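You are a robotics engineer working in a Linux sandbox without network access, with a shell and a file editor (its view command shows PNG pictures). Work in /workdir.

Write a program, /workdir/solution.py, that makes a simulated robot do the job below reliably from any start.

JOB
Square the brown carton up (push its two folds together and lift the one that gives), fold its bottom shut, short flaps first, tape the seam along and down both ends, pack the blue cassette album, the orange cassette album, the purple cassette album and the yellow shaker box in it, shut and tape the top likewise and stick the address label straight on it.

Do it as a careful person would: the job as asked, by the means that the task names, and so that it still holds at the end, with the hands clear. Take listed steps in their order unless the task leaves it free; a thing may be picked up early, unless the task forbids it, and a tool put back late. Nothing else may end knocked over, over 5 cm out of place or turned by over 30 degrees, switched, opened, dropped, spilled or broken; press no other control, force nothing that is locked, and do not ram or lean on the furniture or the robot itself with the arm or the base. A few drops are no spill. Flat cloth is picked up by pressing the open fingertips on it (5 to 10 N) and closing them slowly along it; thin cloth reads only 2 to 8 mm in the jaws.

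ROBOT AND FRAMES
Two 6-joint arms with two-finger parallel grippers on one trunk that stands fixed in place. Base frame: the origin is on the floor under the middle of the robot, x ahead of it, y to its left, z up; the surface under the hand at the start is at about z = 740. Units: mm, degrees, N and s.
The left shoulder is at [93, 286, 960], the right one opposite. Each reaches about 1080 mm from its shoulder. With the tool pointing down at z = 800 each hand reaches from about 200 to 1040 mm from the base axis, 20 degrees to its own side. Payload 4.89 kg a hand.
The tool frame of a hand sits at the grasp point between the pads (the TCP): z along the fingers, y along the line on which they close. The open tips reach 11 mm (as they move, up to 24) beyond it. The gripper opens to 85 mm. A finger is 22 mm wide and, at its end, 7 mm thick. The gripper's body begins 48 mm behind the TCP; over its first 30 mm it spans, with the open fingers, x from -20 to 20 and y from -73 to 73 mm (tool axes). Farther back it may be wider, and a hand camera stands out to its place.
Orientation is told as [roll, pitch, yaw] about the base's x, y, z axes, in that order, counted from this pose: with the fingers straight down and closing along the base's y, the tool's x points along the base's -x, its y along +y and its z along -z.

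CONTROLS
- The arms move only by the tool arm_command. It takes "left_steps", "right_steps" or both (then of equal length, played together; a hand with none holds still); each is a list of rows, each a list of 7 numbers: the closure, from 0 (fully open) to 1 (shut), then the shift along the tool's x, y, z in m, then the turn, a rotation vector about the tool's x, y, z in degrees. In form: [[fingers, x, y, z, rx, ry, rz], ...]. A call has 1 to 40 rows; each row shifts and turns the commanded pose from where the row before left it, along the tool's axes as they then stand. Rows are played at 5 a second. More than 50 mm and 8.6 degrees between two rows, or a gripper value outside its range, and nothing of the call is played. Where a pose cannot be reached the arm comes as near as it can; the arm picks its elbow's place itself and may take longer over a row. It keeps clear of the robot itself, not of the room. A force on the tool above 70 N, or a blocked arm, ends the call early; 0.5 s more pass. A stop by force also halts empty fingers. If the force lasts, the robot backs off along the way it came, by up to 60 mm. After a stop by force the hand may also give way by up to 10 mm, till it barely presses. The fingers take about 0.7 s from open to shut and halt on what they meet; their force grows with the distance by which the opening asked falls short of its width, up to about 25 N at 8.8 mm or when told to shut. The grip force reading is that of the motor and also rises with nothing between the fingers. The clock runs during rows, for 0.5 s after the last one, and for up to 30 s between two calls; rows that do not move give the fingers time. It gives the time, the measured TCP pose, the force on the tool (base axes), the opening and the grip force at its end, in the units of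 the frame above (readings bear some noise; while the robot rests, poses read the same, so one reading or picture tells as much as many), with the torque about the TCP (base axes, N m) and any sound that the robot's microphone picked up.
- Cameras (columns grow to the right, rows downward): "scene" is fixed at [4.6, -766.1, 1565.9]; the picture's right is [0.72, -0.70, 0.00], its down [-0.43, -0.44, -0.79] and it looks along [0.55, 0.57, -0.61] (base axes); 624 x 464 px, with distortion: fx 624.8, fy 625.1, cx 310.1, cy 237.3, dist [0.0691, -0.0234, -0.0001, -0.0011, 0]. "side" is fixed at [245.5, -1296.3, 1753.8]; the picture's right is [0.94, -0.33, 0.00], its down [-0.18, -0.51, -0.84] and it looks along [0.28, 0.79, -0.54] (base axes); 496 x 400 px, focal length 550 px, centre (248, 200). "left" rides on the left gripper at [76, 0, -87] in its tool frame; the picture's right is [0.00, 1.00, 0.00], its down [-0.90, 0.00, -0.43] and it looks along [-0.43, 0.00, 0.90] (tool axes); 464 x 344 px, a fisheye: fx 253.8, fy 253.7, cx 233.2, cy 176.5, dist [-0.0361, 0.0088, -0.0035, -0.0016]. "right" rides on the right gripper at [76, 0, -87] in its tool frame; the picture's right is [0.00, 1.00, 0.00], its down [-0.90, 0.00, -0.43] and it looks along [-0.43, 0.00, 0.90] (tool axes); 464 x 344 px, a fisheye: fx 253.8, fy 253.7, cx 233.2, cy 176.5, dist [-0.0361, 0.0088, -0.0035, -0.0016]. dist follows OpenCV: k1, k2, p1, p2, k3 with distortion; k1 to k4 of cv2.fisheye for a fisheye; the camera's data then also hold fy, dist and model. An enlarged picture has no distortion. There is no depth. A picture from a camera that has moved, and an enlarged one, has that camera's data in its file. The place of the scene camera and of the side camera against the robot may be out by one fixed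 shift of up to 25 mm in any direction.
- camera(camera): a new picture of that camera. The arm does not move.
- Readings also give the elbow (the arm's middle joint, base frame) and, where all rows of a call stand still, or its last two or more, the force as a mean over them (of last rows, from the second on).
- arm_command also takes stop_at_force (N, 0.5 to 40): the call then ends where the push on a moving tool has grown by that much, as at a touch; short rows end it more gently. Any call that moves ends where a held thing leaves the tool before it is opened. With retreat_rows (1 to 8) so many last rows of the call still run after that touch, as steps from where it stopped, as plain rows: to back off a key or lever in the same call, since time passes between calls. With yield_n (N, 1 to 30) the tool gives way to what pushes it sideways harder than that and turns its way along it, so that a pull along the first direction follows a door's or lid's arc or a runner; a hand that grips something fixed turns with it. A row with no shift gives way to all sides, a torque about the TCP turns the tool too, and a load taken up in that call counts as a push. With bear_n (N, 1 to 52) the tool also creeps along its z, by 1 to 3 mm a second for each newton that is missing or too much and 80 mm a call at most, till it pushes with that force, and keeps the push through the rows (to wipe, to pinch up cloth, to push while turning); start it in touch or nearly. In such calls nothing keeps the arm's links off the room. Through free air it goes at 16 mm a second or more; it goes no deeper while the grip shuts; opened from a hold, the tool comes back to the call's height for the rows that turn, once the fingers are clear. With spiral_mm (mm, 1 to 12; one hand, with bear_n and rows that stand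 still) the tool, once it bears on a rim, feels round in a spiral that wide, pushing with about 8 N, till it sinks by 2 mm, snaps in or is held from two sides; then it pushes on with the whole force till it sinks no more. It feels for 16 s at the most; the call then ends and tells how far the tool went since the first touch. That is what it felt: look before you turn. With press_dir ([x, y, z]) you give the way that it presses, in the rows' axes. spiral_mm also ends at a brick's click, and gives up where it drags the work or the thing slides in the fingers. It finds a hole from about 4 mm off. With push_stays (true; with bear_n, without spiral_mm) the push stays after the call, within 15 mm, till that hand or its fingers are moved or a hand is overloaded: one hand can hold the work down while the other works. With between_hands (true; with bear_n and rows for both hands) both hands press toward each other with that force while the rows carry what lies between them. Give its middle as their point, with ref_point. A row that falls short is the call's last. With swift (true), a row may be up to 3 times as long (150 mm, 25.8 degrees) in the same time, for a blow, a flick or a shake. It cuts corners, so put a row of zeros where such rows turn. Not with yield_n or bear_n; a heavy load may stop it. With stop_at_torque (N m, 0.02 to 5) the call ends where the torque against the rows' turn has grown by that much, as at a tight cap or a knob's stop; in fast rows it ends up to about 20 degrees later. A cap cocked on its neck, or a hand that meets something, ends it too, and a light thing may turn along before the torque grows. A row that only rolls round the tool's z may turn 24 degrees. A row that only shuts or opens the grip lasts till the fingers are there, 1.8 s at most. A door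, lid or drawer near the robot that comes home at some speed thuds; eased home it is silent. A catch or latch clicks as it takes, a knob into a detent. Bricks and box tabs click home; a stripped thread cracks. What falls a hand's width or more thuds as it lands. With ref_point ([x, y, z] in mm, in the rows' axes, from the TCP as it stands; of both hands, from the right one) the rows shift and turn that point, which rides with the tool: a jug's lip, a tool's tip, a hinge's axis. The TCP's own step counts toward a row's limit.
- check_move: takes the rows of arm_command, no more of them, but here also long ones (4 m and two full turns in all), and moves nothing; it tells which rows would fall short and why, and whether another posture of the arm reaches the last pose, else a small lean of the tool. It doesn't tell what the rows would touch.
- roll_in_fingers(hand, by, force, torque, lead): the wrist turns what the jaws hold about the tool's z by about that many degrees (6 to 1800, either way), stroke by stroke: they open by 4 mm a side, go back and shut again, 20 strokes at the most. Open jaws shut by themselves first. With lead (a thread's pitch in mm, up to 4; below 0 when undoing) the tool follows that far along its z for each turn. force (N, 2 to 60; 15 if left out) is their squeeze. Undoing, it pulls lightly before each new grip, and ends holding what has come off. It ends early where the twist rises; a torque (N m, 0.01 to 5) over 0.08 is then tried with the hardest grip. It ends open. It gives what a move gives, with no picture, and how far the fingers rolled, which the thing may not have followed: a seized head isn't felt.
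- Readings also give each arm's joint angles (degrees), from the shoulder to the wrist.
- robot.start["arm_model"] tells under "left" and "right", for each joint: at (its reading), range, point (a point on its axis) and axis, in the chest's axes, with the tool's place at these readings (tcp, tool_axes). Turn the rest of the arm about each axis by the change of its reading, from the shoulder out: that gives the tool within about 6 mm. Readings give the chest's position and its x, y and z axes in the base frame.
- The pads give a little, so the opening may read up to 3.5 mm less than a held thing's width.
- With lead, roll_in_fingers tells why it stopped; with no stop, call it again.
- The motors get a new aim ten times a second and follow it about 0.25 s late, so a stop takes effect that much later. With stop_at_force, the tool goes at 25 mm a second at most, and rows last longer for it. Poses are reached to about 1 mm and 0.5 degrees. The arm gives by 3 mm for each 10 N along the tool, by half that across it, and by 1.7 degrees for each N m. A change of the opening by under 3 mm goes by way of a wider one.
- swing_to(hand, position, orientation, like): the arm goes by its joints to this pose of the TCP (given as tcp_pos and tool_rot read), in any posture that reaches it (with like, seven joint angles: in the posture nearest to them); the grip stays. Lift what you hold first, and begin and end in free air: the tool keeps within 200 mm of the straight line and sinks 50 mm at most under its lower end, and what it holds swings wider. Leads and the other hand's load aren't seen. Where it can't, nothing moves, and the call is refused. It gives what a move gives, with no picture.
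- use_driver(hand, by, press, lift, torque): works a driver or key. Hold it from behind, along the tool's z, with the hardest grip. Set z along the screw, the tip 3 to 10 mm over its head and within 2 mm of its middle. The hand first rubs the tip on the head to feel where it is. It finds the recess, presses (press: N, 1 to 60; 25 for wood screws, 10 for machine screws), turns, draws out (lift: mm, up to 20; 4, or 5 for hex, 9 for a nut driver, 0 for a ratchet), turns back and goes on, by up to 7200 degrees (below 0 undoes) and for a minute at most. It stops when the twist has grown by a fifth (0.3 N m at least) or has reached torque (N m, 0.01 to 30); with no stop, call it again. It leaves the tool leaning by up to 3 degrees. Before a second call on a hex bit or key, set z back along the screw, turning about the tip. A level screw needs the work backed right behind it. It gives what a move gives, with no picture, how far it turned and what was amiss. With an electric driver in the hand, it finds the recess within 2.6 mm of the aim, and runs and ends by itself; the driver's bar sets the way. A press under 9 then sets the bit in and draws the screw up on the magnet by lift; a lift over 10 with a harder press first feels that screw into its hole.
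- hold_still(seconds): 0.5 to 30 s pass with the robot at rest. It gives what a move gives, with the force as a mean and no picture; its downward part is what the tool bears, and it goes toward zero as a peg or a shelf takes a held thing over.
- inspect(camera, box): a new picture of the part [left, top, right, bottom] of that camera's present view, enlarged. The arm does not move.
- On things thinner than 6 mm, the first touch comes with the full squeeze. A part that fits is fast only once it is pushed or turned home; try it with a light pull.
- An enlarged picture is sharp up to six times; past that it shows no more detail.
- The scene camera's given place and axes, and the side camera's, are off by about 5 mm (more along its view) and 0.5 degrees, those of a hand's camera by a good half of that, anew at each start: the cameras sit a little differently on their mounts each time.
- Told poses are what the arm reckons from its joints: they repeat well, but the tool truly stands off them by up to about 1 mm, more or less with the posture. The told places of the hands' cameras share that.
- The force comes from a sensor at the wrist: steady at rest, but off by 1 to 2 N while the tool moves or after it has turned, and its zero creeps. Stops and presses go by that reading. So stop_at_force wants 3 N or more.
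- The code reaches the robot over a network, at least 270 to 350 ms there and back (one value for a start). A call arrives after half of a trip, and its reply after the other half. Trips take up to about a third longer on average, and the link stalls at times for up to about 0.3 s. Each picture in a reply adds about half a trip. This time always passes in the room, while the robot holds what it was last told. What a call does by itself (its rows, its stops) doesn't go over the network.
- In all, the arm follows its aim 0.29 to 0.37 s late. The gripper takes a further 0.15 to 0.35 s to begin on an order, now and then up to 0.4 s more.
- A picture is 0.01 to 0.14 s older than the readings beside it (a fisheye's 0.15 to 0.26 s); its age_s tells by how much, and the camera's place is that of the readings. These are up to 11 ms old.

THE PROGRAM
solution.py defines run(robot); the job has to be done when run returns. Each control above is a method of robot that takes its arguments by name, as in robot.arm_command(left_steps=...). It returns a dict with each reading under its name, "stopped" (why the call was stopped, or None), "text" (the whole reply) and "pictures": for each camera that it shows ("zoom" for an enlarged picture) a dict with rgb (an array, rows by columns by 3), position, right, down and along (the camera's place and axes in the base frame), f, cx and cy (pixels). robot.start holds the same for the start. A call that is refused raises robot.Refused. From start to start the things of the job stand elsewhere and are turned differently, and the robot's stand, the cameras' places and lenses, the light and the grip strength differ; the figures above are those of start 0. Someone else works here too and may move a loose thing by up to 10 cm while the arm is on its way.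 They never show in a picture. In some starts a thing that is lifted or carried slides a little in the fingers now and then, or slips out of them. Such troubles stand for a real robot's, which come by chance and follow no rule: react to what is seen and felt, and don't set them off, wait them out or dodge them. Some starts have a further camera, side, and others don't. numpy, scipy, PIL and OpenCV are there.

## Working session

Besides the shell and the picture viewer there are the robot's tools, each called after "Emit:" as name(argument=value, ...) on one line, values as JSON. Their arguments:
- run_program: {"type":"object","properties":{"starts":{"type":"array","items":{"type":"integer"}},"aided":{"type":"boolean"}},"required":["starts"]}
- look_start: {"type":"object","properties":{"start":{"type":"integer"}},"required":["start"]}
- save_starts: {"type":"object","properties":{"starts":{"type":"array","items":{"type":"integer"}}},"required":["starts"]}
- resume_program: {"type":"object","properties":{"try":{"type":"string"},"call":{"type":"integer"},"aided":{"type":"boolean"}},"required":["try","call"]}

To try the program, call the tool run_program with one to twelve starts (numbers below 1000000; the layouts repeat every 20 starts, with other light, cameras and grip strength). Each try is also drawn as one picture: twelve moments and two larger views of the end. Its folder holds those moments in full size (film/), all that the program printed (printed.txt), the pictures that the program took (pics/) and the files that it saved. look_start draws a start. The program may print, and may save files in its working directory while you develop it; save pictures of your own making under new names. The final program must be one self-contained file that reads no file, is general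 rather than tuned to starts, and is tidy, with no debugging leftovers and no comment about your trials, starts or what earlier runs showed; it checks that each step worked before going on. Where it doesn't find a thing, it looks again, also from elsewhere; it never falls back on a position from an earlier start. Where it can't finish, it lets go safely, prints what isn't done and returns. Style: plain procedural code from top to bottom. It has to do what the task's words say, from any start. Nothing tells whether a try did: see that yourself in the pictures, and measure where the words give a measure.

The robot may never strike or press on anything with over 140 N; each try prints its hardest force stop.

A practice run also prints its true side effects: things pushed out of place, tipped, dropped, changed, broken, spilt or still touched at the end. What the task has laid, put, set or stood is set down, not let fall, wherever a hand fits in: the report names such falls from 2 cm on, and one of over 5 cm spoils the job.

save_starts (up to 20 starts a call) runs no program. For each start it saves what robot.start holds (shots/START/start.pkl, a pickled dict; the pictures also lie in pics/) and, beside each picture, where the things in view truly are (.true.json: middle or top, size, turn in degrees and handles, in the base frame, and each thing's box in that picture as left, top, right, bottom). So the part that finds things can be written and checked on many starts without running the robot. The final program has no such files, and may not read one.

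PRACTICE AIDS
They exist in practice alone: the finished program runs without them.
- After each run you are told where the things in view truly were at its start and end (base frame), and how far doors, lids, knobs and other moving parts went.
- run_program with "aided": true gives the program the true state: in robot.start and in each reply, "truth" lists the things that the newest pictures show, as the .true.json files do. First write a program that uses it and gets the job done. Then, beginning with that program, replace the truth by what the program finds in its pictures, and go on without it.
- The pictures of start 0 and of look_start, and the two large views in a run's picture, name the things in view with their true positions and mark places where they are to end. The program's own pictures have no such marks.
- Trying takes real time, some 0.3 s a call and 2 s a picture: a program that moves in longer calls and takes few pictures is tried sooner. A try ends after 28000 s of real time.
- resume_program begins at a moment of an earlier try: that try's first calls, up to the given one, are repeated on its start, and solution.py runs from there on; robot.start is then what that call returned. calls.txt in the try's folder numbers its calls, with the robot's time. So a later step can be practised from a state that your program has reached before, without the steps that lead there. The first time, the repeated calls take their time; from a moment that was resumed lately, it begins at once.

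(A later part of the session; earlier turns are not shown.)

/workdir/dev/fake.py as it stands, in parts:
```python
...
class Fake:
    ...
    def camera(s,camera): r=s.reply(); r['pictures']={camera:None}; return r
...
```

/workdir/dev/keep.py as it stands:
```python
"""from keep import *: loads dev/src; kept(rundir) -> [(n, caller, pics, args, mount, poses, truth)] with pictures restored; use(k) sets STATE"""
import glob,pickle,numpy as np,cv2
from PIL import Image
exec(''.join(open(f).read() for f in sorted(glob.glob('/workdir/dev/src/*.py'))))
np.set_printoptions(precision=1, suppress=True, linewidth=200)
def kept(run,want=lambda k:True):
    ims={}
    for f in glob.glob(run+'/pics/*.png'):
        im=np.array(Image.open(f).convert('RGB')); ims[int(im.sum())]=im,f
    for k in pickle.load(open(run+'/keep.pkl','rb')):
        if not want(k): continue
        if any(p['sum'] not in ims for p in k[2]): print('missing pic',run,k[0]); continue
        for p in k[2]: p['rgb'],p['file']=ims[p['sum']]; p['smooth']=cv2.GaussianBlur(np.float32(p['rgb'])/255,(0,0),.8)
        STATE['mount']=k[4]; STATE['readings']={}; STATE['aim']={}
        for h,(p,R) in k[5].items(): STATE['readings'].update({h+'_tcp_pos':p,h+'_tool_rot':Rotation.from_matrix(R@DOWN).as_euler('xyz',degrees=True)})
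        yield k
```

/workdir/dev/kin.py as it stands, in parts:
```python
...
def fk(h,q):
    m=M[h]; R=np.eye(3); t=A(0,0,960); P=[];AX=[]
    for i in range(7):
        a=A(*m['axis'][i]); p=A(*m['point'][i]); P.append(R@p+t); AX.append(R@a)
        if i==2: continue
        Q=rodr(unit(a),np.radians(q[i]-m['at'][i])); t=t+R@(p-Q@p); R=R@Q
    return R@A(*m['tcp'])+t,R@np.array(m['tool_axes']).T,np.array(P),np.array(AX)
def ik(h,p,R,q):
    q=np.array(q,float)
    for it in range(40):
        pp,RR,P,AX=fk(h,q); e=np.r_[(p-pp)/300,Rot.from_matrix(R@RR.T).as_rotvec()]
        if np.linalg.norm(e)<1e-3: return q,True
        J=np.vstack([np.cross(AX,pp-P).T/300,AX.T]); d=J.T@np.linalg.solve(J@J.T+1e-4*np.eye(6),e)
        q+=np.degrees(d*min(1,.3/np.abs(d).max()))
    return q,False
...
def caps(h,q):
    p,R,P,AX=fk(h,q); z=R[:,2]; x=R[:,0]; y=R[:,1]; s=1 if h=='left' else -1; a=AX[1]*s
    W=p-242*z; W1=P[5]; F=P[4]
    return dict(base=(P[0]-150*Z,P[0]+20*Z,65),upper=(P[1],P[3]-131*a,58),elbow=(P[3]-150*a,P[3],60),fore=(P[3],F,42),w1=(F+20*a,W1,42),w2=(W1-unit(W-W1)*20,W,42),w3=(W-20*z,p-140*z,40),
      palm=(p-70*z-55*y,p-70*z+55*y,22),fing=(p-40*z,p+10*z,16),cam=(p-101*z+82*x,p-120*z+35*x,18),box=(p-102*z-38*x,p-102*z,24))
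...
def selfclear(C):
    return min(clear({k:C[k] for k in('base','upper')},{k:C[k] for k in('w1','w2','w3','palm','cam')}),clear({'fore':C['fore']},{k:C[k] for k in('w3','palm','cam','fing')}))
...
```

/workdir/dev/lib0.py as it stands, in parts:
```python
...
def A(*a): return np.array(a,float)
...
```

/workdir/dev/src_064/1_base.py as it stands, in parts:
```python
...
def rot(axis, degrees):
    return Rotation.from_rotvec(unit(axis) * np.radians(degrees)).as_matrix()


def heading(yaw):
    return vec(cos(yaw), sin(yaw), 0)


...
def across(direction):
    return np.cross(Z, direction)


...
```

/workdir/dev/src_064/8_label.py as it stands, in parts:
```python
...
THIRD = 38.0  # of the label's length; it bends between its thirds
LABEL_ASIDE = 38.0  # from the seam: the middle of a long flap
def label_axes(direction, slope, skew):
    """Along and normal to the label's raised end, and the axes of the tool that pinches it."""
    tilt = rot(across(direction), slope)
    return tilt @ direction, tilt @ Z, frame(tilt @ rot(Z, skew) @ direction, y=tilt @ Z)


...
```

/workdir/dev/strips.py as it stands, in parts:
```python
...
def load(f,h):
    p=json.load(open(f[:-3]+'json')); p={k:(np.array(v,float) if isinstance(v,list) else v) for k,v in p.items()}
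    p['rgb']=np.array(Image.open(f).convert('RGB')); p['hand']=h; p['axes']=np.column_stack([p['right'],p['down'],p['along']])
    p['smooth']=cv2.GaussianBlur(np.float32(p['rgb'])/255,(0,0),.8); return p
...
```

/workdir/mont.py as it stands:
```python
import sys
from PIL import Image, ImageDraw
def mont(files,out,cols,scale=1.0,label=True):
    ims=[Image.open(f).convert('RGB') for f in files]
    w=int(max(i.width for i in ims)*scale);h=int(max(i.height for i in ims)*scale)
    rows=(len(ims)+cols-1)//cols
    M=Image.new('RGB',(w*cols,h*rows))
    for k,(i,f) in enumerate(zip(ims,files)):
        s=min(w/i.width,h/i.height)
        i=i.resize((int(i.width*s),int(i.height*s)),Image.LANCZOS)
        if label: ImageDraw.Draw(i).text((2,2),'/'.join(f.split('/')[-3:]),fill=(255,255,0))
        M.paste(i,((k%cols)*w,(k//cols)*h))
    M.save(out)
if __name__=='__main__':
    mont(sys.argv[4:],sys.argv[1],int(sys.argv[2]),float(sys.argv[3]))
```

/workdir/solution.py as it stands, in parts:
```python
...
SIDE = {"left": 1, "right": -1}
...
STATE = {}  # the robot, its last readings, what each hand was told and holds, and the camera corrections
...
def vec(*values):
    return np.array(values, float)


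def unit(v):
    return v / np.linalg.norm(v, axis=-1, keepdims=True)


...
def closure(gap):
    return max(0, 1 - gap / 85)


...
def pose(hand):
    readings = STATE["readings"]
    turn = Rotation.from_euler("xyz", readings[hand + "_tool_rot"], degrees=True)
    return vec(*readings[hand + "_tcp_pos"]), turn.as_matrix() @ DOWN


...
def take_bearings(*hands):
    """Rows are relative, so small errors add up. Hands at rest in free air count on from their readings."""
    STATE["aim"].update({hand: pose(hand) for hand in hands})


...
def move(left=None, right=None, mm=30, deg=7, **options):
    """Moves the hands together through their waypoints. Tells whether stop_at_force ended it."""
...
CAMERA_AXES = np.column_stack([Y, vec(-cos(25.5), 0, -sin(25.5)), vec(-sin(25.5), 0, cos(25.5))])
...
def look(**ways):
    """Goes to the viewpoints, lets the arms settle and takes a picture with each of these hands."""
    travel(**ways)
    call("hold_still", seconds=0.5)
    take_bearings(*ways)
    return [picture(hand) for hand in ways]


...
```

View /workdir/runs/066_start93/film.png

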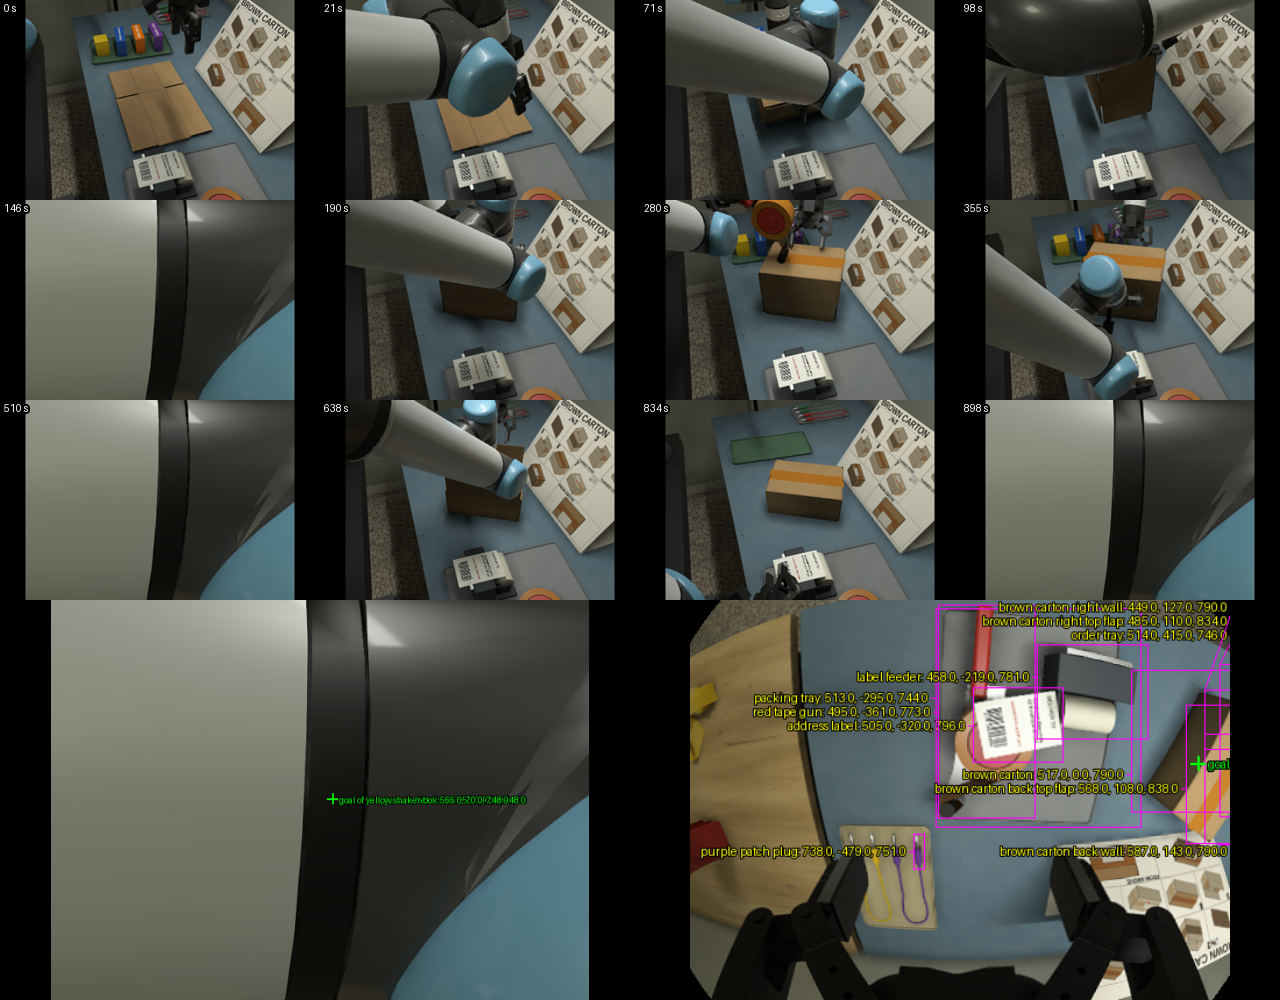

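```bash
cd /workdir && cat dev/kin.py | cut -c1-220; python3 - <<'EOF'
import json,glob,numpy as np
P={}
for f in glob.glob('runs/*/pics/000_scene.json')+glob.glob('shots/*/pics/000_scene.json'):
    s=int(f.split('/')[1].split('start')[-1]); P[s]=np.round(json.load(open(f))['position']).astype(int).tolist()
for l in range(20): print(l,[(s,P[s]) for s in sorted(P) if s%20==l][-3:])
EOF
cat dev/src/*.py > solution.py; cat >> solution.py <<'EOF'

def run(robot):
    STATE.update(robot=robot, readings=robot.start, heard="", aim={}, holding={}, zero={},
                 grip={"left": 0, "right": 1}, mount={hand: np.zeros(6) for hand in SIDE})
    take_bearings(*SIDE)
    print({k: v for k, v in robot.start.items() if k.startswith("right") or k == "stopped"})
    for c in ("scene", "side"):
        with suppress(Exception): robot.camera(camera=c)
    e = vec(*robot.start["right_elbow"]); p, R = pose("right"); target = (e + p - 242 * R[:, 2]) / 2
    eye = vec(520, 150, 1200); sight = unit(target - eye); right = unit(np.cross(sight, Z))
    for sgn in (1, -1):
        Rl = np.column_stack([sgn * right, np.cross(sight, sgn * right), sight]) @ CAMERA_AXES.T
        with suppress(Exception):
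            look(left=(eye, Rl, 0)); break
EOF
```

```text
import sys; sys.path.insert(0,'/workdir/dev')
from lib0 import *
M=pickle.load(open('/workdir/shots/0/start.pkl','rb'))['arm_model']
def rodr(a,t):
    K=np.array([[0,-a[2],a[1]],[a[2],0,-a[0]],[-a[1],a[0],0]]); return np.eye(3)+np.sin(t)*K+(1-np.cos(t))*K@K
def fk(h,q):
    m=M[h]; R=np.eye(3); t=A(0,0,960); P=[];AX=[]
    for i in range(7):
        a=A(*m['axis'][i]); p=A(*m['point'][i]); P.append(R@p+t); AX.append(R@a)
        if i==2: continue
        Q=rodr(unit(a),np.radians(q[i]-m['at'][i])); t=t+R@(p-Q@p); R=R@Q
    return R@A(*m['tcp'])+t,R@np.array(m['tool_axes']).T,np.array(P),np.array(AX)
def ik(h,p,R,q):
    q=np.array(q,float)
    for it in range(40):
        pp,RR,P,AX=fk(h,q); e=np.r_[(p-pp)/300,Rot.from_matrix(R@RR.T).as_rotvec()]
        if np.linalg.norm(e)<1e-3: return q,True
        J=np.vstack([np.cross(AX,pp-P).T/300,AX.T]); d=J.T@np.linalg.solve(J@J.T+1e-4*np.eye(6),e)
        q+=np.degrees(d*min(1,.3/np.abs(d).max()))
    return q,False
def track(h,q,wps):
    out=[]; p0,Ra=fk(h,q)[:2]
    for p,R in wps:
        n=nrows((p0,Ra),(p,R),40,10); rv=Rot.from_matrix(Ra.T@R).as_rotvec(); ok=True
        for i in range(1,n+1):
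            q,o=ik(h,p0+(p-p0)*i/n,Ra@Rot.from_rotvec(rv*i/n).as_matrix(),q); ok&=o
            rg=np.array(M[h]['range']); ok&=bool(np.all(q>=rg[:,0]-1e-6) and np.all(q<=rg[:,1]+1e-6))
        out.append((q,ok)); p0,Ra=p,R
    return out
def caps(h,q):
    p,R,P,AX=fk(h,q); z=R[:,2]; x=R[:,0]; y=R[:,1]; s=1 if h=='left' else -1; a=AX[1]*s
    W=p-242*z; W1=P[5]; F=P[4]
    return dict(base=(P[0]-150*Z,P[0]+20*Z,65),upper=(P[1],P[3]-131*a,58),elbow=(P[3]-150*a,P[3],60),fore=(P[3],F,42),w1=(F+20*a,W1,42),w2=(W1-unit(W-W1)*20,W,42),w3=(W-20*z,p-140*z,40),
      palm=(p-70*z-55*y,p-70*z+55*y,22),fing=(p-40*z,p+10*z,16),cam=(p-101*z+82*x,p-120*z+35*x,18),box=(p-102*z-38*x,p-102*z,24))
def segd(a,b,c,d):
    s=np.linspace(0,1,12)[:,None]; P=a+(b-a)*s; t=np.clip((P-c)@(d-c)/((d-c)@(d-c)+1e-9),0,1)[:,None]
    return np.linalg.norm(P-c-(d-c)*t,axis=1).min()
def clear(C1,C2,skip=()):
    return min((round(segd(*C1[i][:2],*C2[j][:2])-C1[i][2]-C2[j][2]),i,j) for i in C1 for j in C2)
def selfclear(C):
    return min(clear({k:C[k] for k in('base','upper')},{k:C[k] for k in('w1','w2','w3','palm','cam')}),clear({'fore':C['fore']},{k:C[k] for k in('w3','palm','cam','fing')}))
HOME={h:A(*M[h]['at']) for h in M}
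0 [(40, [861, 584, 1475]), (60, [425, -631, 1395]), (100, [493, -670, 1413])]
1 [(61, [391, 542, 1665]), (81, [203, -659, 1447]), (101, [275, -702, 1424])]
2 [(42, [819, -345, 1606]), (62, [430, -554, 1414]), (82, [43, 532, 1352])]
3 [(43, [623, -569, 1396]), (63, [534, -560, 1393]), (83, [168, 697, 1345])]
4 [(44, [284, 449, 1583]), (64, [980, 618, 1496]), (84, [1059, -295, 1530])]
5 [(5, [169, -873, 1529]), (65, [333, 918, 1371]), (85, [660, 736, 1638])]
6 [(26, [472, -642, 1441]), (66, [192, 443, 1556]), (86, [285, -621, 1396])]
7 [(47, [1026, -432, 1478]), (67, [1144, 777, 1359]), (87, [1122, 448, 1637])]
8 [(28, [922, 438, 1561]), (68, [9, 780, 1371]), (88, [399, -485, 1444])]
9 [(9, [274, -530, 1398]), (69, [958, -447, 1459]), (89, [1004, 368, 1653])]
10 [(50, [277, -453, 1386]), (70, [1072, 489, 1600]), (90, [934, -417, 1910])]
11 [(51, [968, 407, 1642]), (71, [1007, -50, 1624]), (91, [884, 706, 1515])]
12 [(52, [303, -597, 1454]), (72, [430, -669, 1392]), (92, [354, -633, 1400])]
13 [(13, [656, 806, 1491]), (73, [-61, 623, 1369]), (93, [332, -543, 1407])]
14 [(14, [959, 694, 1468]), (74, [755, -671, 1919]), (94, [801, -457, 1630])]
15 [(55, [203, -563, 1339]), (75, [766, 695, 1478]), (95, [272, 725, 1355])]
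16 [(16, [337, -540, 1390]), (76, [180, -486, 1371]), (96, [220, -484, 1406])]
17 [(57, [900, -139, 1598]), (77, [50, 660, 1424]), (97, [857, 774, 1387])]
18 [(38, [286, 648, 1373]), (78, [957, -428, 1522]), (98, [1131, 573, 1373])]
19 [(39, [617, -500, 1405]), (79, [168, -476, 1389]), (99, [808, 667, 1592])]
```

Emit:
resume_program(try="066_start93", call=321)

```text
start 93: the program ran to its end; ended at 896 s after 5 calls; force stops 0; side effects: to label is still touched; picture: runs/067_start93/film.png
truly, at the start (base frame, mm): brown carton middle [515.0, 160.0, 742.0], turned -90.0 degrees; blue cassette album middle [474.0, 419.0, 780.0], turned -97.0 degrees; brown carton inside top [473.0, 160.0, 821.0], turned -90.0 degrees; orange cassette album middle [548.0, 412.0, 780.0], turned -95.0 degrees; purple cassette album middle [622.0, 406.0, 780.0], turned -93.0 degrees; yellow shaker box middle [396.0, 415.0, 778.0], turned -91.0 degrees; address label middle [432.0, -219.0, 819.0], turned -93.0 degrees; brown carton back top flap middle [603.0, 5.0, 751.0], turned to 0.0 degrees (shut 90.0, open 0.0); brown carton back wall middle [516.0, 5.0, 751.0], turned to 178.0 degrees (shut 90.0, open 0.0); brown carton right top flap middle [600.0, -32.0, 744.0], turned to -0.0 degrees (shut 90.0, open 0.0); order tray middle [514.0, 415.0, 746.0], turned -95.0 degrees; brown carton right wall middle [516.0, -33.0, 744.0], turned to 2.0 degrees (shut 90.0, open 0.0); brown carton back bottom flap middle [428.0, 5.0, 751.0], turned to 0.0 degrees (shut 90.0, open 0.0); brown carton right bottom flap middle [432.0, -33.0, 744.0], turned to -0.0 degrees (shut 90.0, open 0.0); carton leaflet middle [821.0, -9.0, 873.0], turned -88.0 degrees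; brown carton front top flap middle [603.0, 160.0, 742.0], turned to 0.0 degrees (shut 90.0, open 0.0)
truly, at the end (base frame, mm): brown carton middle [517.0, 0.0, 790.0], turned 152.0 degrees; address label middle [539.0, 27.0, 872.0], turned -118.0 degrees; brown carton front top flap middle [536.0, 35.0, 838.0], turned to 89.8 degrees (shut 90.0, open 0.0); brown carton right top flap middle [485.0, 110.0, 834.0], turned to 89.7 degrees (shut 90.0, open 0.0); brown carton back top flap middle [568.0, 108.0, 838.0], turned to 89.9 degrees (shut 90.0, open 0.0); brown carton left top flap middle [620.0, 33.0, 834.0], turned to 89.7 degrees (shut 90.0, open 0.0); brown carton right wall middle [449.0, 127.0, 790.0], turned to 87.7 degrees (shut 90.0, open 0.0); brown carton front bottom flap middle [536.0, 35.0, 742.0], turned to 90.0 degrees (shut 90.0, open 0.0); brown carton back wall middle [587.0, 143.0, 790.0], turned to 92.3 degrees (shut 90.0, open 0.0); brown carton left wall middle [655.0, 16.0, 790.0], turned to 87.7 degrees (shut 90.0, open 0.0); label feeder middle [458.0, -219.0, 781.0], turned -93.0 degrees; carton leaflet middle [821.0, -9.0, 873.0], turned -88.0 degrees; packing tray middle [513.0, -295.0, 744.0], turned -93.0 degrees; red tape gun middle [495.0, -361.0, 773.0], turned -4.0 degrees; order tray middle [514.0, 415.0, 746.0], turned -95.0 degrees
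truly, parts that move: brown carton back top flap turns from 90 (shut) to 0 (open) degrees: 0 at the start, -3 to 90.3 on the way, 89.9 at the end; brown carton back wall turns from 90 (shut) to 0 (open) degrees: 178 at the start, 59.2 to 178 on the way, 92.3 at the end; brown carton right top flap turns from 90 (shut) to 0 (open) degrees: -0 at the start, -0 to 90.6 on the way, 89.7 at the end; brown carton right wall turns from 90 (shut) to 0 (open) degrees: 2 at the start, 2 to 120.8 on the way, 87.7 at the end; brown carton back bottom flap turns from 90 (shut) to 0 (open) degrees: 0 at the start, -0.3 to 90.2 on the way, 90 at the end; brown carton right bottom flap turns from 90 (shut) to 0 (open) degrees: -0 at the start, -0.2 to 90.1 on the way, 89.7 at the end; brown carton front top flap turns from 90 (shut) to 0 (open) degrees: 0 at the start, 0 to 90.3 on the way, 89.8 at the end; brown carton left top flap turns from 90 (shut) to 0 (open) degrees: 0 at the start, -1.7 to 90.1 on the way, 89.7 at the end
{'stopped': 'stopped in row 20 (right hand): the arm was blocked (forearm on something outside); the commanded pose is now the measured one', 'right_tcp_pos': [483.6, 15.5, 902.9], 'right_tool_rot': [60.1, 54.4, -63.9], 'right_force': [-0.9, 0.8, 0.6], 'right_torque': [-0.13, 0.04, -0.2], 'right_opening': 0.5, 'right_grasp_force': 21.8, 'right_joint angles': [21.7, 43.3, 0.0, 132.5, 246.6, 62.0, 138.9], 'right_elbow': [328.1, -306.0, 1270.1], "right joints allow a turn about the tool's z of": [30.0, -310.0]}
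```

```bash
cd /workdir && ls runs/067_start93/pics | grep png; python3 mont.py /tmp/m.png 2 1.3 $(ls runs/067_start93/pics/*side.png | tail -1) $(ls runs/067_start93/pics/*left.png | tail -1); python3 - <<'EOF'
import sys; sys.path.insert(0,'/workdir/dev')
from kin import *
np.set_printoptions(precision=0,suppress=True)
q=A(21.7, 43.3, 0.0, 132.5, 246.6, 62.0, 138.9)
p,R,P,AX=fk('right',q); print(p); print(P); print(np.round(AX*100))
for k,v in caps('right',q).items(): print(k,v)
EOF
```

```text
373_scene.png
374_side.png
377_left.png
[484.  15. 903.]
[[  60. -420.  960.]
 [   9. -292.  960.]
 [   9. -292.  960.]
 [ 328. -306. 1269.]
 [ 355. -295.  878.]
 [ 308. -177.  878.]
 [ 399.  -91.  944.]]
[[  0.   0. 100.]
 [-37.  93.   0.]
 [  0.   0.   0.]
 [-37.  93.  -0.]
 [ 37. -93.   0.]
 [-31. -12. -94.]
 [ 60.  74. -29.]]
base (array([  60., -420.,  810.]), array([  60., -420.,  980.]), 65)
upper (array([   9., -292.,  960.]), array([ 280., -184., 1269.]), 58)
elbow (array([ 273., -166., 1269.]), array([ 328., -306., 1269.]), 60)
fore (array([ 328., -306., 1269.]), array([ 355., -295.,  878.]), 42)
w1 (array([ 362., -314.,  878.]), array([ 308., -177.,  878.]), 42)
w2 (array([ 302., -180.,  860.]), array([ 338., -165.,  973.]), 42)
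w3 (array([ 326., -180.,  979.]), array([400., -89., 943.]), 40)
palm (array([400., -14., 895.]), array([484., -60., 951.]), 22)
fing (array([460., -14., 914.]), array([490.,  23., 900.]), 16)
cam (array([402., -17., 999.]), array([403., -56., 966.]), 18)
box (array([432., -81., 901.]), array([423., -61., 932.]), 24)
```

View /tmp/m.png

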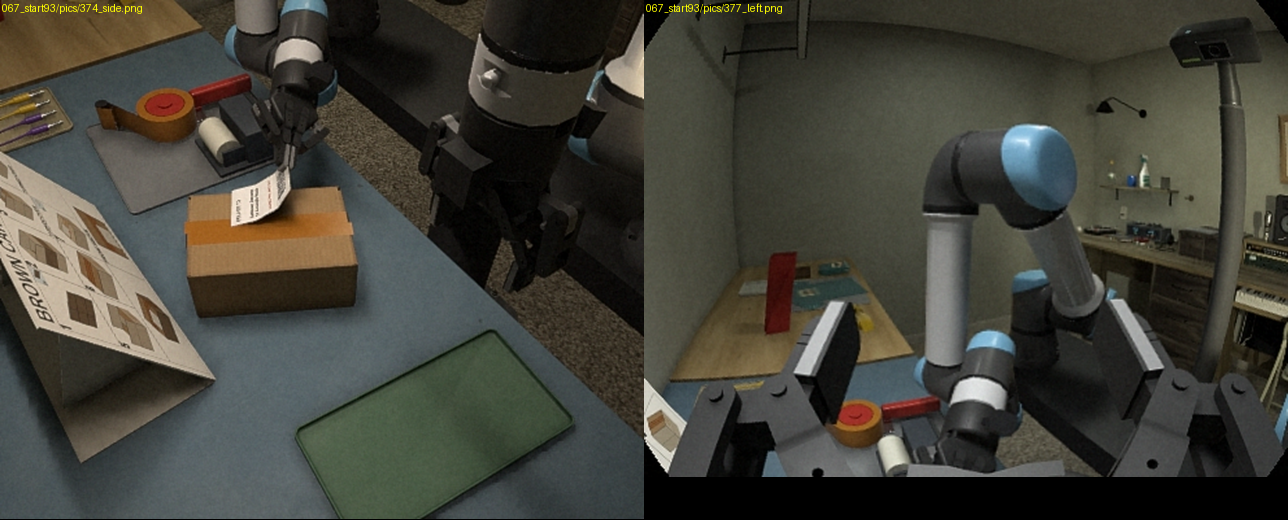

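```bash
cd /workdir && python3 - <<'EOF'
import json,glob
for f in sorted(glob.glob('shots/13/pics/*.true.json'))[:4]:
    d=json.load(open(f)); d=d if isinstance(d,list) else d.get('things',d)
    for t in d:
        if 'feeder' in t['name'] or 'label' in t['name']: print({k:v for k,v in t.items() if k!='box'})
EOF
cat > dev/labelclear.py <<'EOF'
import sys; sys.path.insert(0,'/workdir/dev')
import kin
from keep import *
# layout: label x,y,yaw ; carton x,y
L={2:(558,-251,3,632,62),3:(616,-229,1,634,51),4:(559,-272,-2,636,10),5:(552,-242,1,633,51),6:(572,-324,2,634,1),7:(637,-171,1,636,91),8:(407,-173,0,557,68),9:(469,-247,-5,564,60),10:(576,-169,0,631,92),11:(475,-221,2,558,58),12:(507,-328,-2,608,1),13:(432,-219,-3,555,70),14:(614,-344,0,631,1),15:(508,-260,-2,612,38),16:(505,-219,2,610,81),17:(474,-188,0,554,71),18:(603,-275,2,632,31),19:(415,-183,0,550,71),0:(624,-338,0,633,0),1:(420,-386,-3,556,1)}
Q0=vec(21.7,43.3,0,132.5,246.6,62,138.9)
def holding(carton,skew,far_slope,middle_slope,gap=0,slope=60,shift=0):
    t,w=carton[1],across(carton[1]); middle=carton[0]+w*LABEL_ASIDE+t*shift; along,normal,R=label_axes(-t,slope,skew)
    bend=middle-t*1.5*THIRD+Z+(rot(-w,far_slope)+rot(-w,middle_slope))@t*THIRD
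    return bend-along*26+w*14-R[:,2]*24+normal*gap/2,R
def feeder_clear(q,lab):
    C=kin.caps('right',q); d=heading(lab[2]); c=vec(lab[0],lab[1],781)+d*26; out=[]
    for k,(a,b,r) in C.items():
        P=(a+(b-a)*np.linspace(0,1,30)[:,None]-c)@rot(Z,lab[2]); e=abs(P)-vec(59,47,38)
        out.append((round((np.linalg.norm(np.maximum(e,0),axis=1)+np.minimum(e.max(1),0)).min()-r),k))
    return min(out)
if __name__=='__main__':
    for l,v in sorted(L.items()):
        carton=(vec(v[3],v[4],840),heading(152)); skew=np.interp(v[0],[405,430],[74,70]); s=''
        for st in ((20,44),(0,32)):
            q,ok=kin.ik('right',*holding(carton,skew,*st),Q0); P=kin.fk('right',q)[2]; s+=' %s'%(feeder_clear(q,v),)
        print(l,s,'F',np.int32(P[4]),'W1',np.int32(P[5]),'q6 %.0f'%q[5],'self',kin.selfclear(kin.caps('right',q))[0])
EOF
python3 dev/labelclear.py
```

```text
{'name': 'address label', 'centre': [432.0, -219.0, 819.0], 'size': [76.0, 114.0, 0.0], 'yaw': -93.0, 'tilt': 0, 'foot_top_z': [818.0, 820.0]}
{'name': 'address label', 'centre': [432.0, -219.0, 819.0], 'size': [76.0, 114.0, 0.0], 'yaw': -93.0, 'tilt': 0, 'foot_top_z': [818.0, 820.0]}
{'name': 'address label', 'centre': [432.0, -219.0, 819.0], 'size': [76.0, 114.0, 0.0], 'yaw': -93.0, 'tilt': 0, 'foot_top_z': [818.0, 820.0]}
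{'name': 'address label', 'centre': [432.0, -219.0, 819.0], 'size': [76.0, 114.0, 0.0], 'yaw': -93.0, 'tilt': 0, 'foot_top_z': [818.0, 820.0]}
0  (149, 'w1') (147, 'w1') F [ 406 -364  870] W1 [ 388 -238  870] q6 49 self 39
1  (34, 'w1') (22, 'w1') F [ 337 -367  863] W1 [ 317 -241  863] q6 49 self 33
2  (73, 'w1') (66, 'w1') F [ 429 -302  868] W1 [ 392 -181  868] q6 57 self 41
3  (110, 'box') (103, 'box') F [ 426 -313  869] W1 [ 393 -191  869] q6 55 self 41
4  (90, 'w1') (84, 'w1') F [ 413 -354  870] W1 [ 392 -229  870] q6 50 self 39
5  (74, 'fore') (67, 'fore') F [ 426 -313  869] W1 [ 392 -191  869] q6 55 self 41
6  (103, 'w1') (98, 'w1') F [ 407 -363  870] W1 [ 389 -237  870] q6 49 self 39
7  (109, 'box') (102, 'box') F [ 442 -273  868] W1 [ 398 -153  868] q6 60 self 43
8  (14, 'w2') (3, 'w1') F [ 371 -302  852] W1 [ 329 -183  852] q6 57 self 36
9  (51, 'fore') (39, 'w1') F [ 368 -304  868] W1 [ 326 -184  868] q6 59 self 38
10  (87, 'box') (76, 'box') F [ 438 -271  868] W1 [ 393 -152  868] q6 60 self 43
11  (68, 'w1') (60, 'fore') F [ 362 -306  868] W1 [ 320 -186  868] q6 59 self 38
12  (67, 'w1') (59, 'w1') F [ 383 -363  870] W1 [ 364 -237  870] q6 49 self 37
13  (36, 'w1') (22, 'w1') F [ 364 -293  868] W1 [ 318 -175  868] q6 61 self 38
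14  (141, 'w1') (139, 'w1') F [ 405 -363  870] W1 [ 386 -237  870] q6 49 self 39
15  (57, 'w1') (48, 'fore') F [ 402 -326  869] W1 [ 371 -203  869] q6 54 self 39
16  (47, 'fore') (35, 'w1') F [ 416 -283  868] W1 [ 372 -163  868] q6 60 self 41
17  (71, 'w1') (63, 'w1') F [ 363 -292  868] W1 [ 317 -174  868] q6 61 self 38
18  (123, 'fore') (118, 'box') F [ 417 -333  869] W1 [ 390 -209  869] q6 53 self 40
19  (27, 'w1') (14, 'w1') F [ 364 -297  858] W1 [ 319 -178  858] q6 59 self 36
```

```bash
cd /workdir && python3 - <<'EOF'
import json,glob
seen=set()
for f in sorted(glob.glob('shots/*/pics/*.true.json')):
    d=json.load(open(f)); d=d if isinstance(d,list) else d.get('things',d)
    for t in d:
        k=(t['name'],f.split('/')[1] if 'gun' in t['name'] else 0)
        if ('feeder' in t['name'] or 'gun' in t['name'] and k[1] in('13','8','19','17','1')) and k not in seen: seen.add(k); print(f.split('/')[1],{k:v for k,v in t.items() if k!='box'})
EOF
cat dev/src/*.py > solution.py; cat >> solution.py <<'EOF'

def run(robot):
    STATE.update(robot=robot, readings=robot.start, heard="", aim={}, holding={}, zero={},
                 grip={"left": 0, "right": 1}, mount={hand: np.zeros(6) for hand in SIDE})
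    take_bearings(*SIDE)
    carton = (vec(555, 70, 840), heading(152)); t, w = carton[1], across(carton[1]); middle = carton[0] + w * LABEL_ASIDE
    along, normal, R = label_axes(-t, 60, 70)
    def holding(far_slope, middle_slope, gap=0):
        bend = middle - t * 1.5 * THIRD + Z + (rot(-w, far_slope) + rot(-w, middle_slope)) @ t * THIRD
        return bend - along * 26 + w * 14 - R[:, 2] * 24 + normal * gap / 2, R, closure(gap)
    eye = vec(760, -130, 930); sight = unit(vec(370, -260, 830) - eye); right = unit(np.cross(sight, Z))
    for s in ((66, 64), (40, 54), (30, 49), (20, 44), (15, 41), (10, 38), (5, 35), (0, 32)):
        try: move(right=holding(*s), mm=2)
        except RuntimeError as e: print(s, e); break
        finally: print(s, np.round(holding(*s)[0]), pose("right")[0], STATE["readings"]["right_force"])
    robot.inspect(camera="side", box=[150, 20, 300, 140])
    robot.inspect(camera="scene", box=[0, 230, 330, 460])
EOF
```

```text
0 {'name': 'label feeder', 'centre': [650.0, -338.0, 781.0], 'size': [120.0, 118.0, 75.0], 'yaw': -90.0, 'tilt': 0, 'foot_top_z': [744.0, 819.0]}
```

Emit:
resume_program(try="066_start93", call=320)

```text
start 93: the program ran to its end; ended at 901 s after 10 calls; force stops 0; side effects: to label feed is still touched; to label is still touched; picture: runs/068_start93/film.png
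truly, at the start (base frame, mm): brown carton middle [515.0, 160.0, 742.0], turned -90.0 degrees; blue cassette album middle [474.0, 419.0, 780.0], turned -97.0 degrees; brown carton inside top [473.0, 160.0, 821.0], turned -90.0 degrees; orange cassette album middle [548.0, 412.0, 780.0], turned -95.0 degrees; purple cassette album middle [622.0, 406.0, 780.0], turned -93.0 degrees; yellow shaker box middle [396.0, 415.0, 778.0], turned -91.0 degrees; address label middle [432.0, -219.0, 819.0], turned -93.0 degrees; brown carton back top flap middle [603.0, 5.0, 751.0], turned to 0.0 degrees (shut 90.0, open 0.0); brown carton back wall middle [516.0, 5.0, 751.0], turned to 178.0 degrees (shut 90.0, open 0.0); brown carton right top flap middle [600.0, -32.0, 744.0], turned to -0.0 degrees (shut 90.0, open 0.0); order tray middle [514.0, 415.0, 746.0], turned -95.0 degrees; brown carton right wall middle [516.0, -33.0, 744.0], turned to 2.0 degrees (shut 90.0, open 0.0); brown carton back bottom flap middle [428.0, 5.0, 751.0], turned to 0.0 degrees (shut 90.0, open 0.0); brown carton right bottom flap middle [432.0, -33.0, 744.0], turned to -0.0 degrees (shut 90.0, open 0.0); carton leaflet middle [821.0, -9.0, 873.0], turned -88.0 degrees; brown carton front top flap middle [603.0, 160.0, 742.0], turned to 0.0 degrees (shut 90.0, open 0.0)
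truly, at the end (base frame, mm): brown carton middle [517.0, 0.0, 790.0], turned 152.0 degrees; blue cassette album middle [624.0, 21.0, 783.0], turned -118.0 degrees; brown carton inside top [555.0, 70.0, 748.0], turned 152.0 degrees; orange cassette album middle [474.0, 101.0, 783.0], turned -117.0 degrees; purple cassette album middle [531.0, 73.0, 781.0], turned -118.0 degrees; yellow shaker box middle [581.0, 57.0, 780.0], turned -28.0 degrees; address label middle [549.0, 29.0, 867.0], turned -117.0 degrees; brown carton front top flap middle [536.0, 35.0, 838.0], turned to 89.8 degrees (shut 90.0, open 0.0); brown carton right top flap middle [485.0, 110.0, 834.0], turned to 89.7 degrees (shut 90.0, open 0.0); brown carton back top flap middle [568.0, 108.0, 838.0], turned to 89.9 degrees (shut 90.0, open 0.0); brown carton left top flap middle [620.0, 33.0, 834.0], turned to 89.7 degrees (shut 90.0, open 0.0); brown carton right wall middle [449.0, 127.0, 790.0], turned to 87.7 degrees (shut 90.0, open 0.0); brown carton front bottom flap middle [536.0, 35.0, 742.0], turned to 90.0 degrees (shut 90.0, open 0.0); brown carton back wall middle [587.0, 143.0, 790.0], turned to 92.3 degrees (shut 90.0, open 0.0); brown carton back bottom flap middle [568.0, 108.0, 742.0], turned to 90.0 degrees (shut 90.0, open 0.0); brown carton left wall middle [655.0, 16.0, 790.0], turned to 87.7 degrees (shut 90.0, open 0.0)
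truly, parts that move: brown carton back top flap turns from 90 (shut) to 0 (open) degrees: 0 at the start, -3 to 90.3 on the way, 89.9 at the end; brown carton back wall turns from 90 (shut) to 0 (open) degrees: 178 at the start, 59.2 to 178 on the way, 92.3 at the end; brown carton right top flap turns from 90 (shut) to 0 (open) degrees: -0 at the start, -0 to 90.6 on the way, 89.7 at the end; brown carton right wall turns from 90 (shut) to 0 (open) degrees: 2 at the start, 2 to 120.8 on the way, 87.7 at the end; brown carton back bottom flap turns from 90 (shut) to 0 (open) degrees: 0 at the start, -0.3 to 90.2 on the way, 90 at the end; brown carton right bottom flap turns from 90 (shut) to 0 (open) degrees: -0 at the start, -0.2 to 90.1 on the way, 89.7 at the end; brown carton front top flap turns from 90 (shut) to 0 (open) degrees: 0 at the start, 0 to 90.3 on the way, 89.8 at the end; brown carton left top flap turns from 90 (shut) to 0 (open) degrees: 0 at the start, -1.7 to 90.1 on the way, 89.7 at the end
(66, 64) [527.   1. 939.] [5.266e+02 4.000e-01 9.392e+02] [-1.6, 0.7, 1.2]
(40, 54) [510.  10. 926.] [510.1  10.1 924.8] [-0.9, 0.7, 0.8]
(30, 49) [504.  13. 918.] [503.5  13.1 917.2] [-0.8, 0.3, 0.9]
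(20, 44) [500.  15. 910.] [499.8  15.1 908.5] [-1.0, 0.9, 0.7]
(15, 41) [497.  16. 905.] [497.7  15.6 904.2] [-1.4, 0.6, 0.9]
(10, 38) [496.  17. 901.] [496.3  17.2 899.3] [-1.2, 0.4, 1.0]
(5, 35) [494.  18. 896.] [494.1  17.7 894.6] [-1.3, 0.5, 1.1]
(0, 32) [493.  18. 891.] [492.7  17.5 892.9] [-0.9, 0.6, 0.5]
```

```bash
cd /workdir; python3 - <<'EOF'
import sys; sys.path.insert(0,'/workdir/dev')
from labelclear import *
_caps=kin.caps
def caps(h,q):
    C=_caps(h,q); F=C['fore'][1]; C['F']=(F,F+1e-3,68); return C
kin.caps=caps
for slope,ms,shift in ((60,32,0),(60,32,20),(60,32,35),(70,38,0),(70,38,20),(80,43,0),(80,43,10),(80,43,20),(90,48,0),(90,48,15),(100,53,0)):
    out=[];sc=[];q6=[];q7=[]
    for l,v in sorted(L.items()):
        carton=(vec(v[3],v[4],840),heading(152)); skew=np.interp(v[0],[405,430],[74,70])
        q,ok=kin.ik('right',*holding(carton,skew,0,ms,0,slope,shift),Q0); assert ok
        out.append((feeder_clear(q,v)[0],l)); sc.append(kin.selfclear(_caps('right',q))[0]); q6.append(q[5]); q7.append(q[6])
    print(slope,ms,shift,sorted(out)[:7],'self',min(sc),'q6 %.0f q7 %.0f'%(min(q6),max(q7)))
EOF
```

```text
60 32 0 [(-2, 13), (-1, 1), (3, 8), (10, 16), (12, 19), (14, 9), (22, 15)] self 33 q6 49 q7 140
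60 32 20 [(0, 13), (7, 19), (8, 1), (10, 8), (18, 16), (22, 9), (30, 15)] self 33 q6 50 q7 140
60 32 35 [(4, 13), (5, 19), (8, 8), (15, 1), (25, 16), (29, 9), (37, 15)] self 33 q6 52 q7 141
70 38 0 [(4, 1), (6, 8), (11, 13), (16, 16), (20, 9), (20, 19), (27, 15)] self 35 q6 45 q7 147
70 38 20 [(10, 13), (11, 1), (15, 8), (20, 19), (21, 16), (25, 9), (33, 15)] self 34 q6 46 q7 148
80 43 0 [(3, 8), (9, 1), (19, 19), (23, 13), (23, 16), (26, 9), (33, 15)] self 37 q6 40 q7 155
80 43 10 [(8, 8), (11, 1), (21, 13), (24, 16), (25, 19), (27, 9), (35, 15)] self 37 q6 41 q7 155
80 43 20 [(14, 1), (14, 8), (20, 13), (25, 16), (29, 9), (29, 19), (37, 15)] self 36 q6 42 q7 156
90 48 0 [(2, 8), (12, 1), (15, 19), (30, 16), (32, 9), (34, 13), (38, 15)] self 39 q6 36 q7 162
90 48 15 [(6, 8), (14, 1), (22, 19), (29, 16), (30, 13), (32, 9), (39, 15)] self 38 q6 37 q7 163
100 53 0 [(2, 8), (11, 19), (13, 1), (30, 13), (35, 16), (36, 9), (39, 12)] self 40 q6 32 q7 170
```

```bash
cd /workdir && cat > /tmp/scan.py <<'EOF'
import sys; sys.path.insert(0,'/workdir/dev')
from labelclear import *
_caps=kin.caps
def caps(h,q):
    C=_caps(h,q); F=C['fore'][1]; C['F']=(F,F+1e-3,68); return C
kin.caps=caps
for slope,ms,shift in eval(sys.argv[1]):
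    out=[];sc=[];q6=[];q7=[]
    for l,v in sorted(L.items()):
        carton=(vec(v[3],v[4],840),heading(152)); skew=np.interp(v[0],[405,430],[74,70])
        q,ok=kin.ik('right',*holding(carton,skew,0,ms,0,slope,shift),Q0); assert ok
        out.append((feeder_clear(q,v)[0],l)); sc.append(kin.selfclear(_caps('right',q))[0]); q6.append(q[5]); q7.append(q[6])
    print(slope,ms,shift,sorted(out)[:7],'self',min(sc),'q6 %.0f q7 %.0f'%(min(q6),max(q7)))
EOF
python3 /tmp/scan.py "((60,45,25),(60,55,30),(70,45,25),(70,50,25),(75,45,25),(75,50,25),(75,50,35),(75,55,30),(75,60,35))"
```

```text
60 45 25 [(5, 13), (10, 19), (12, 1), (15, 8), (22, 16), (26, 9), (33, 15)] self 33 q6 50 q7 140
60 55 30 [(9, 13), (13, 19), (15, 1), (18, 8), (24, 16), (28, 9), (36, 15)] self 34 q6 50 q7 140
70 45 25 [(13, 13), (15, 1), (18, 8), (21, 19), (24, 16), (28, 9), (36, 15)] self 34 q6 46 q7 148
70 50 25 [(15, 1), (15, 13), (19, 8), (23, 19), (25, 16), (29, 9), (37, 15)] self 35 q6 46 q7 148
75 45 25 [(16, 1), (17, 13), (19, 8), (26, 16), (27, 19), (29, 9), (37, 15)] self 35 q6 44 q7 152
75 50 25 [(17, 1), (19, 8), (19, 13), (27, 16), (29, 19), (30, 9), (38, 15)] self 35 q6 44 q7 152
75 50 35 [(19, 13), (20, 1), (23, 8), (26, 19), (29, 16), (33, 9), (41, 15)] self 35 q6 45 q7 152
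75 55 30 [(19, 1), (21, 13), (22, 8), (29, 16), (29, 19), (32, 9), (40, 15)] self 35 q6 44 q7 152
75 60 35 [(21, 1), (22, 13), (25, 8), (30, 19), (31, 16), (34, 9), (42, 15)] self 35 q6 44 q7 152
```

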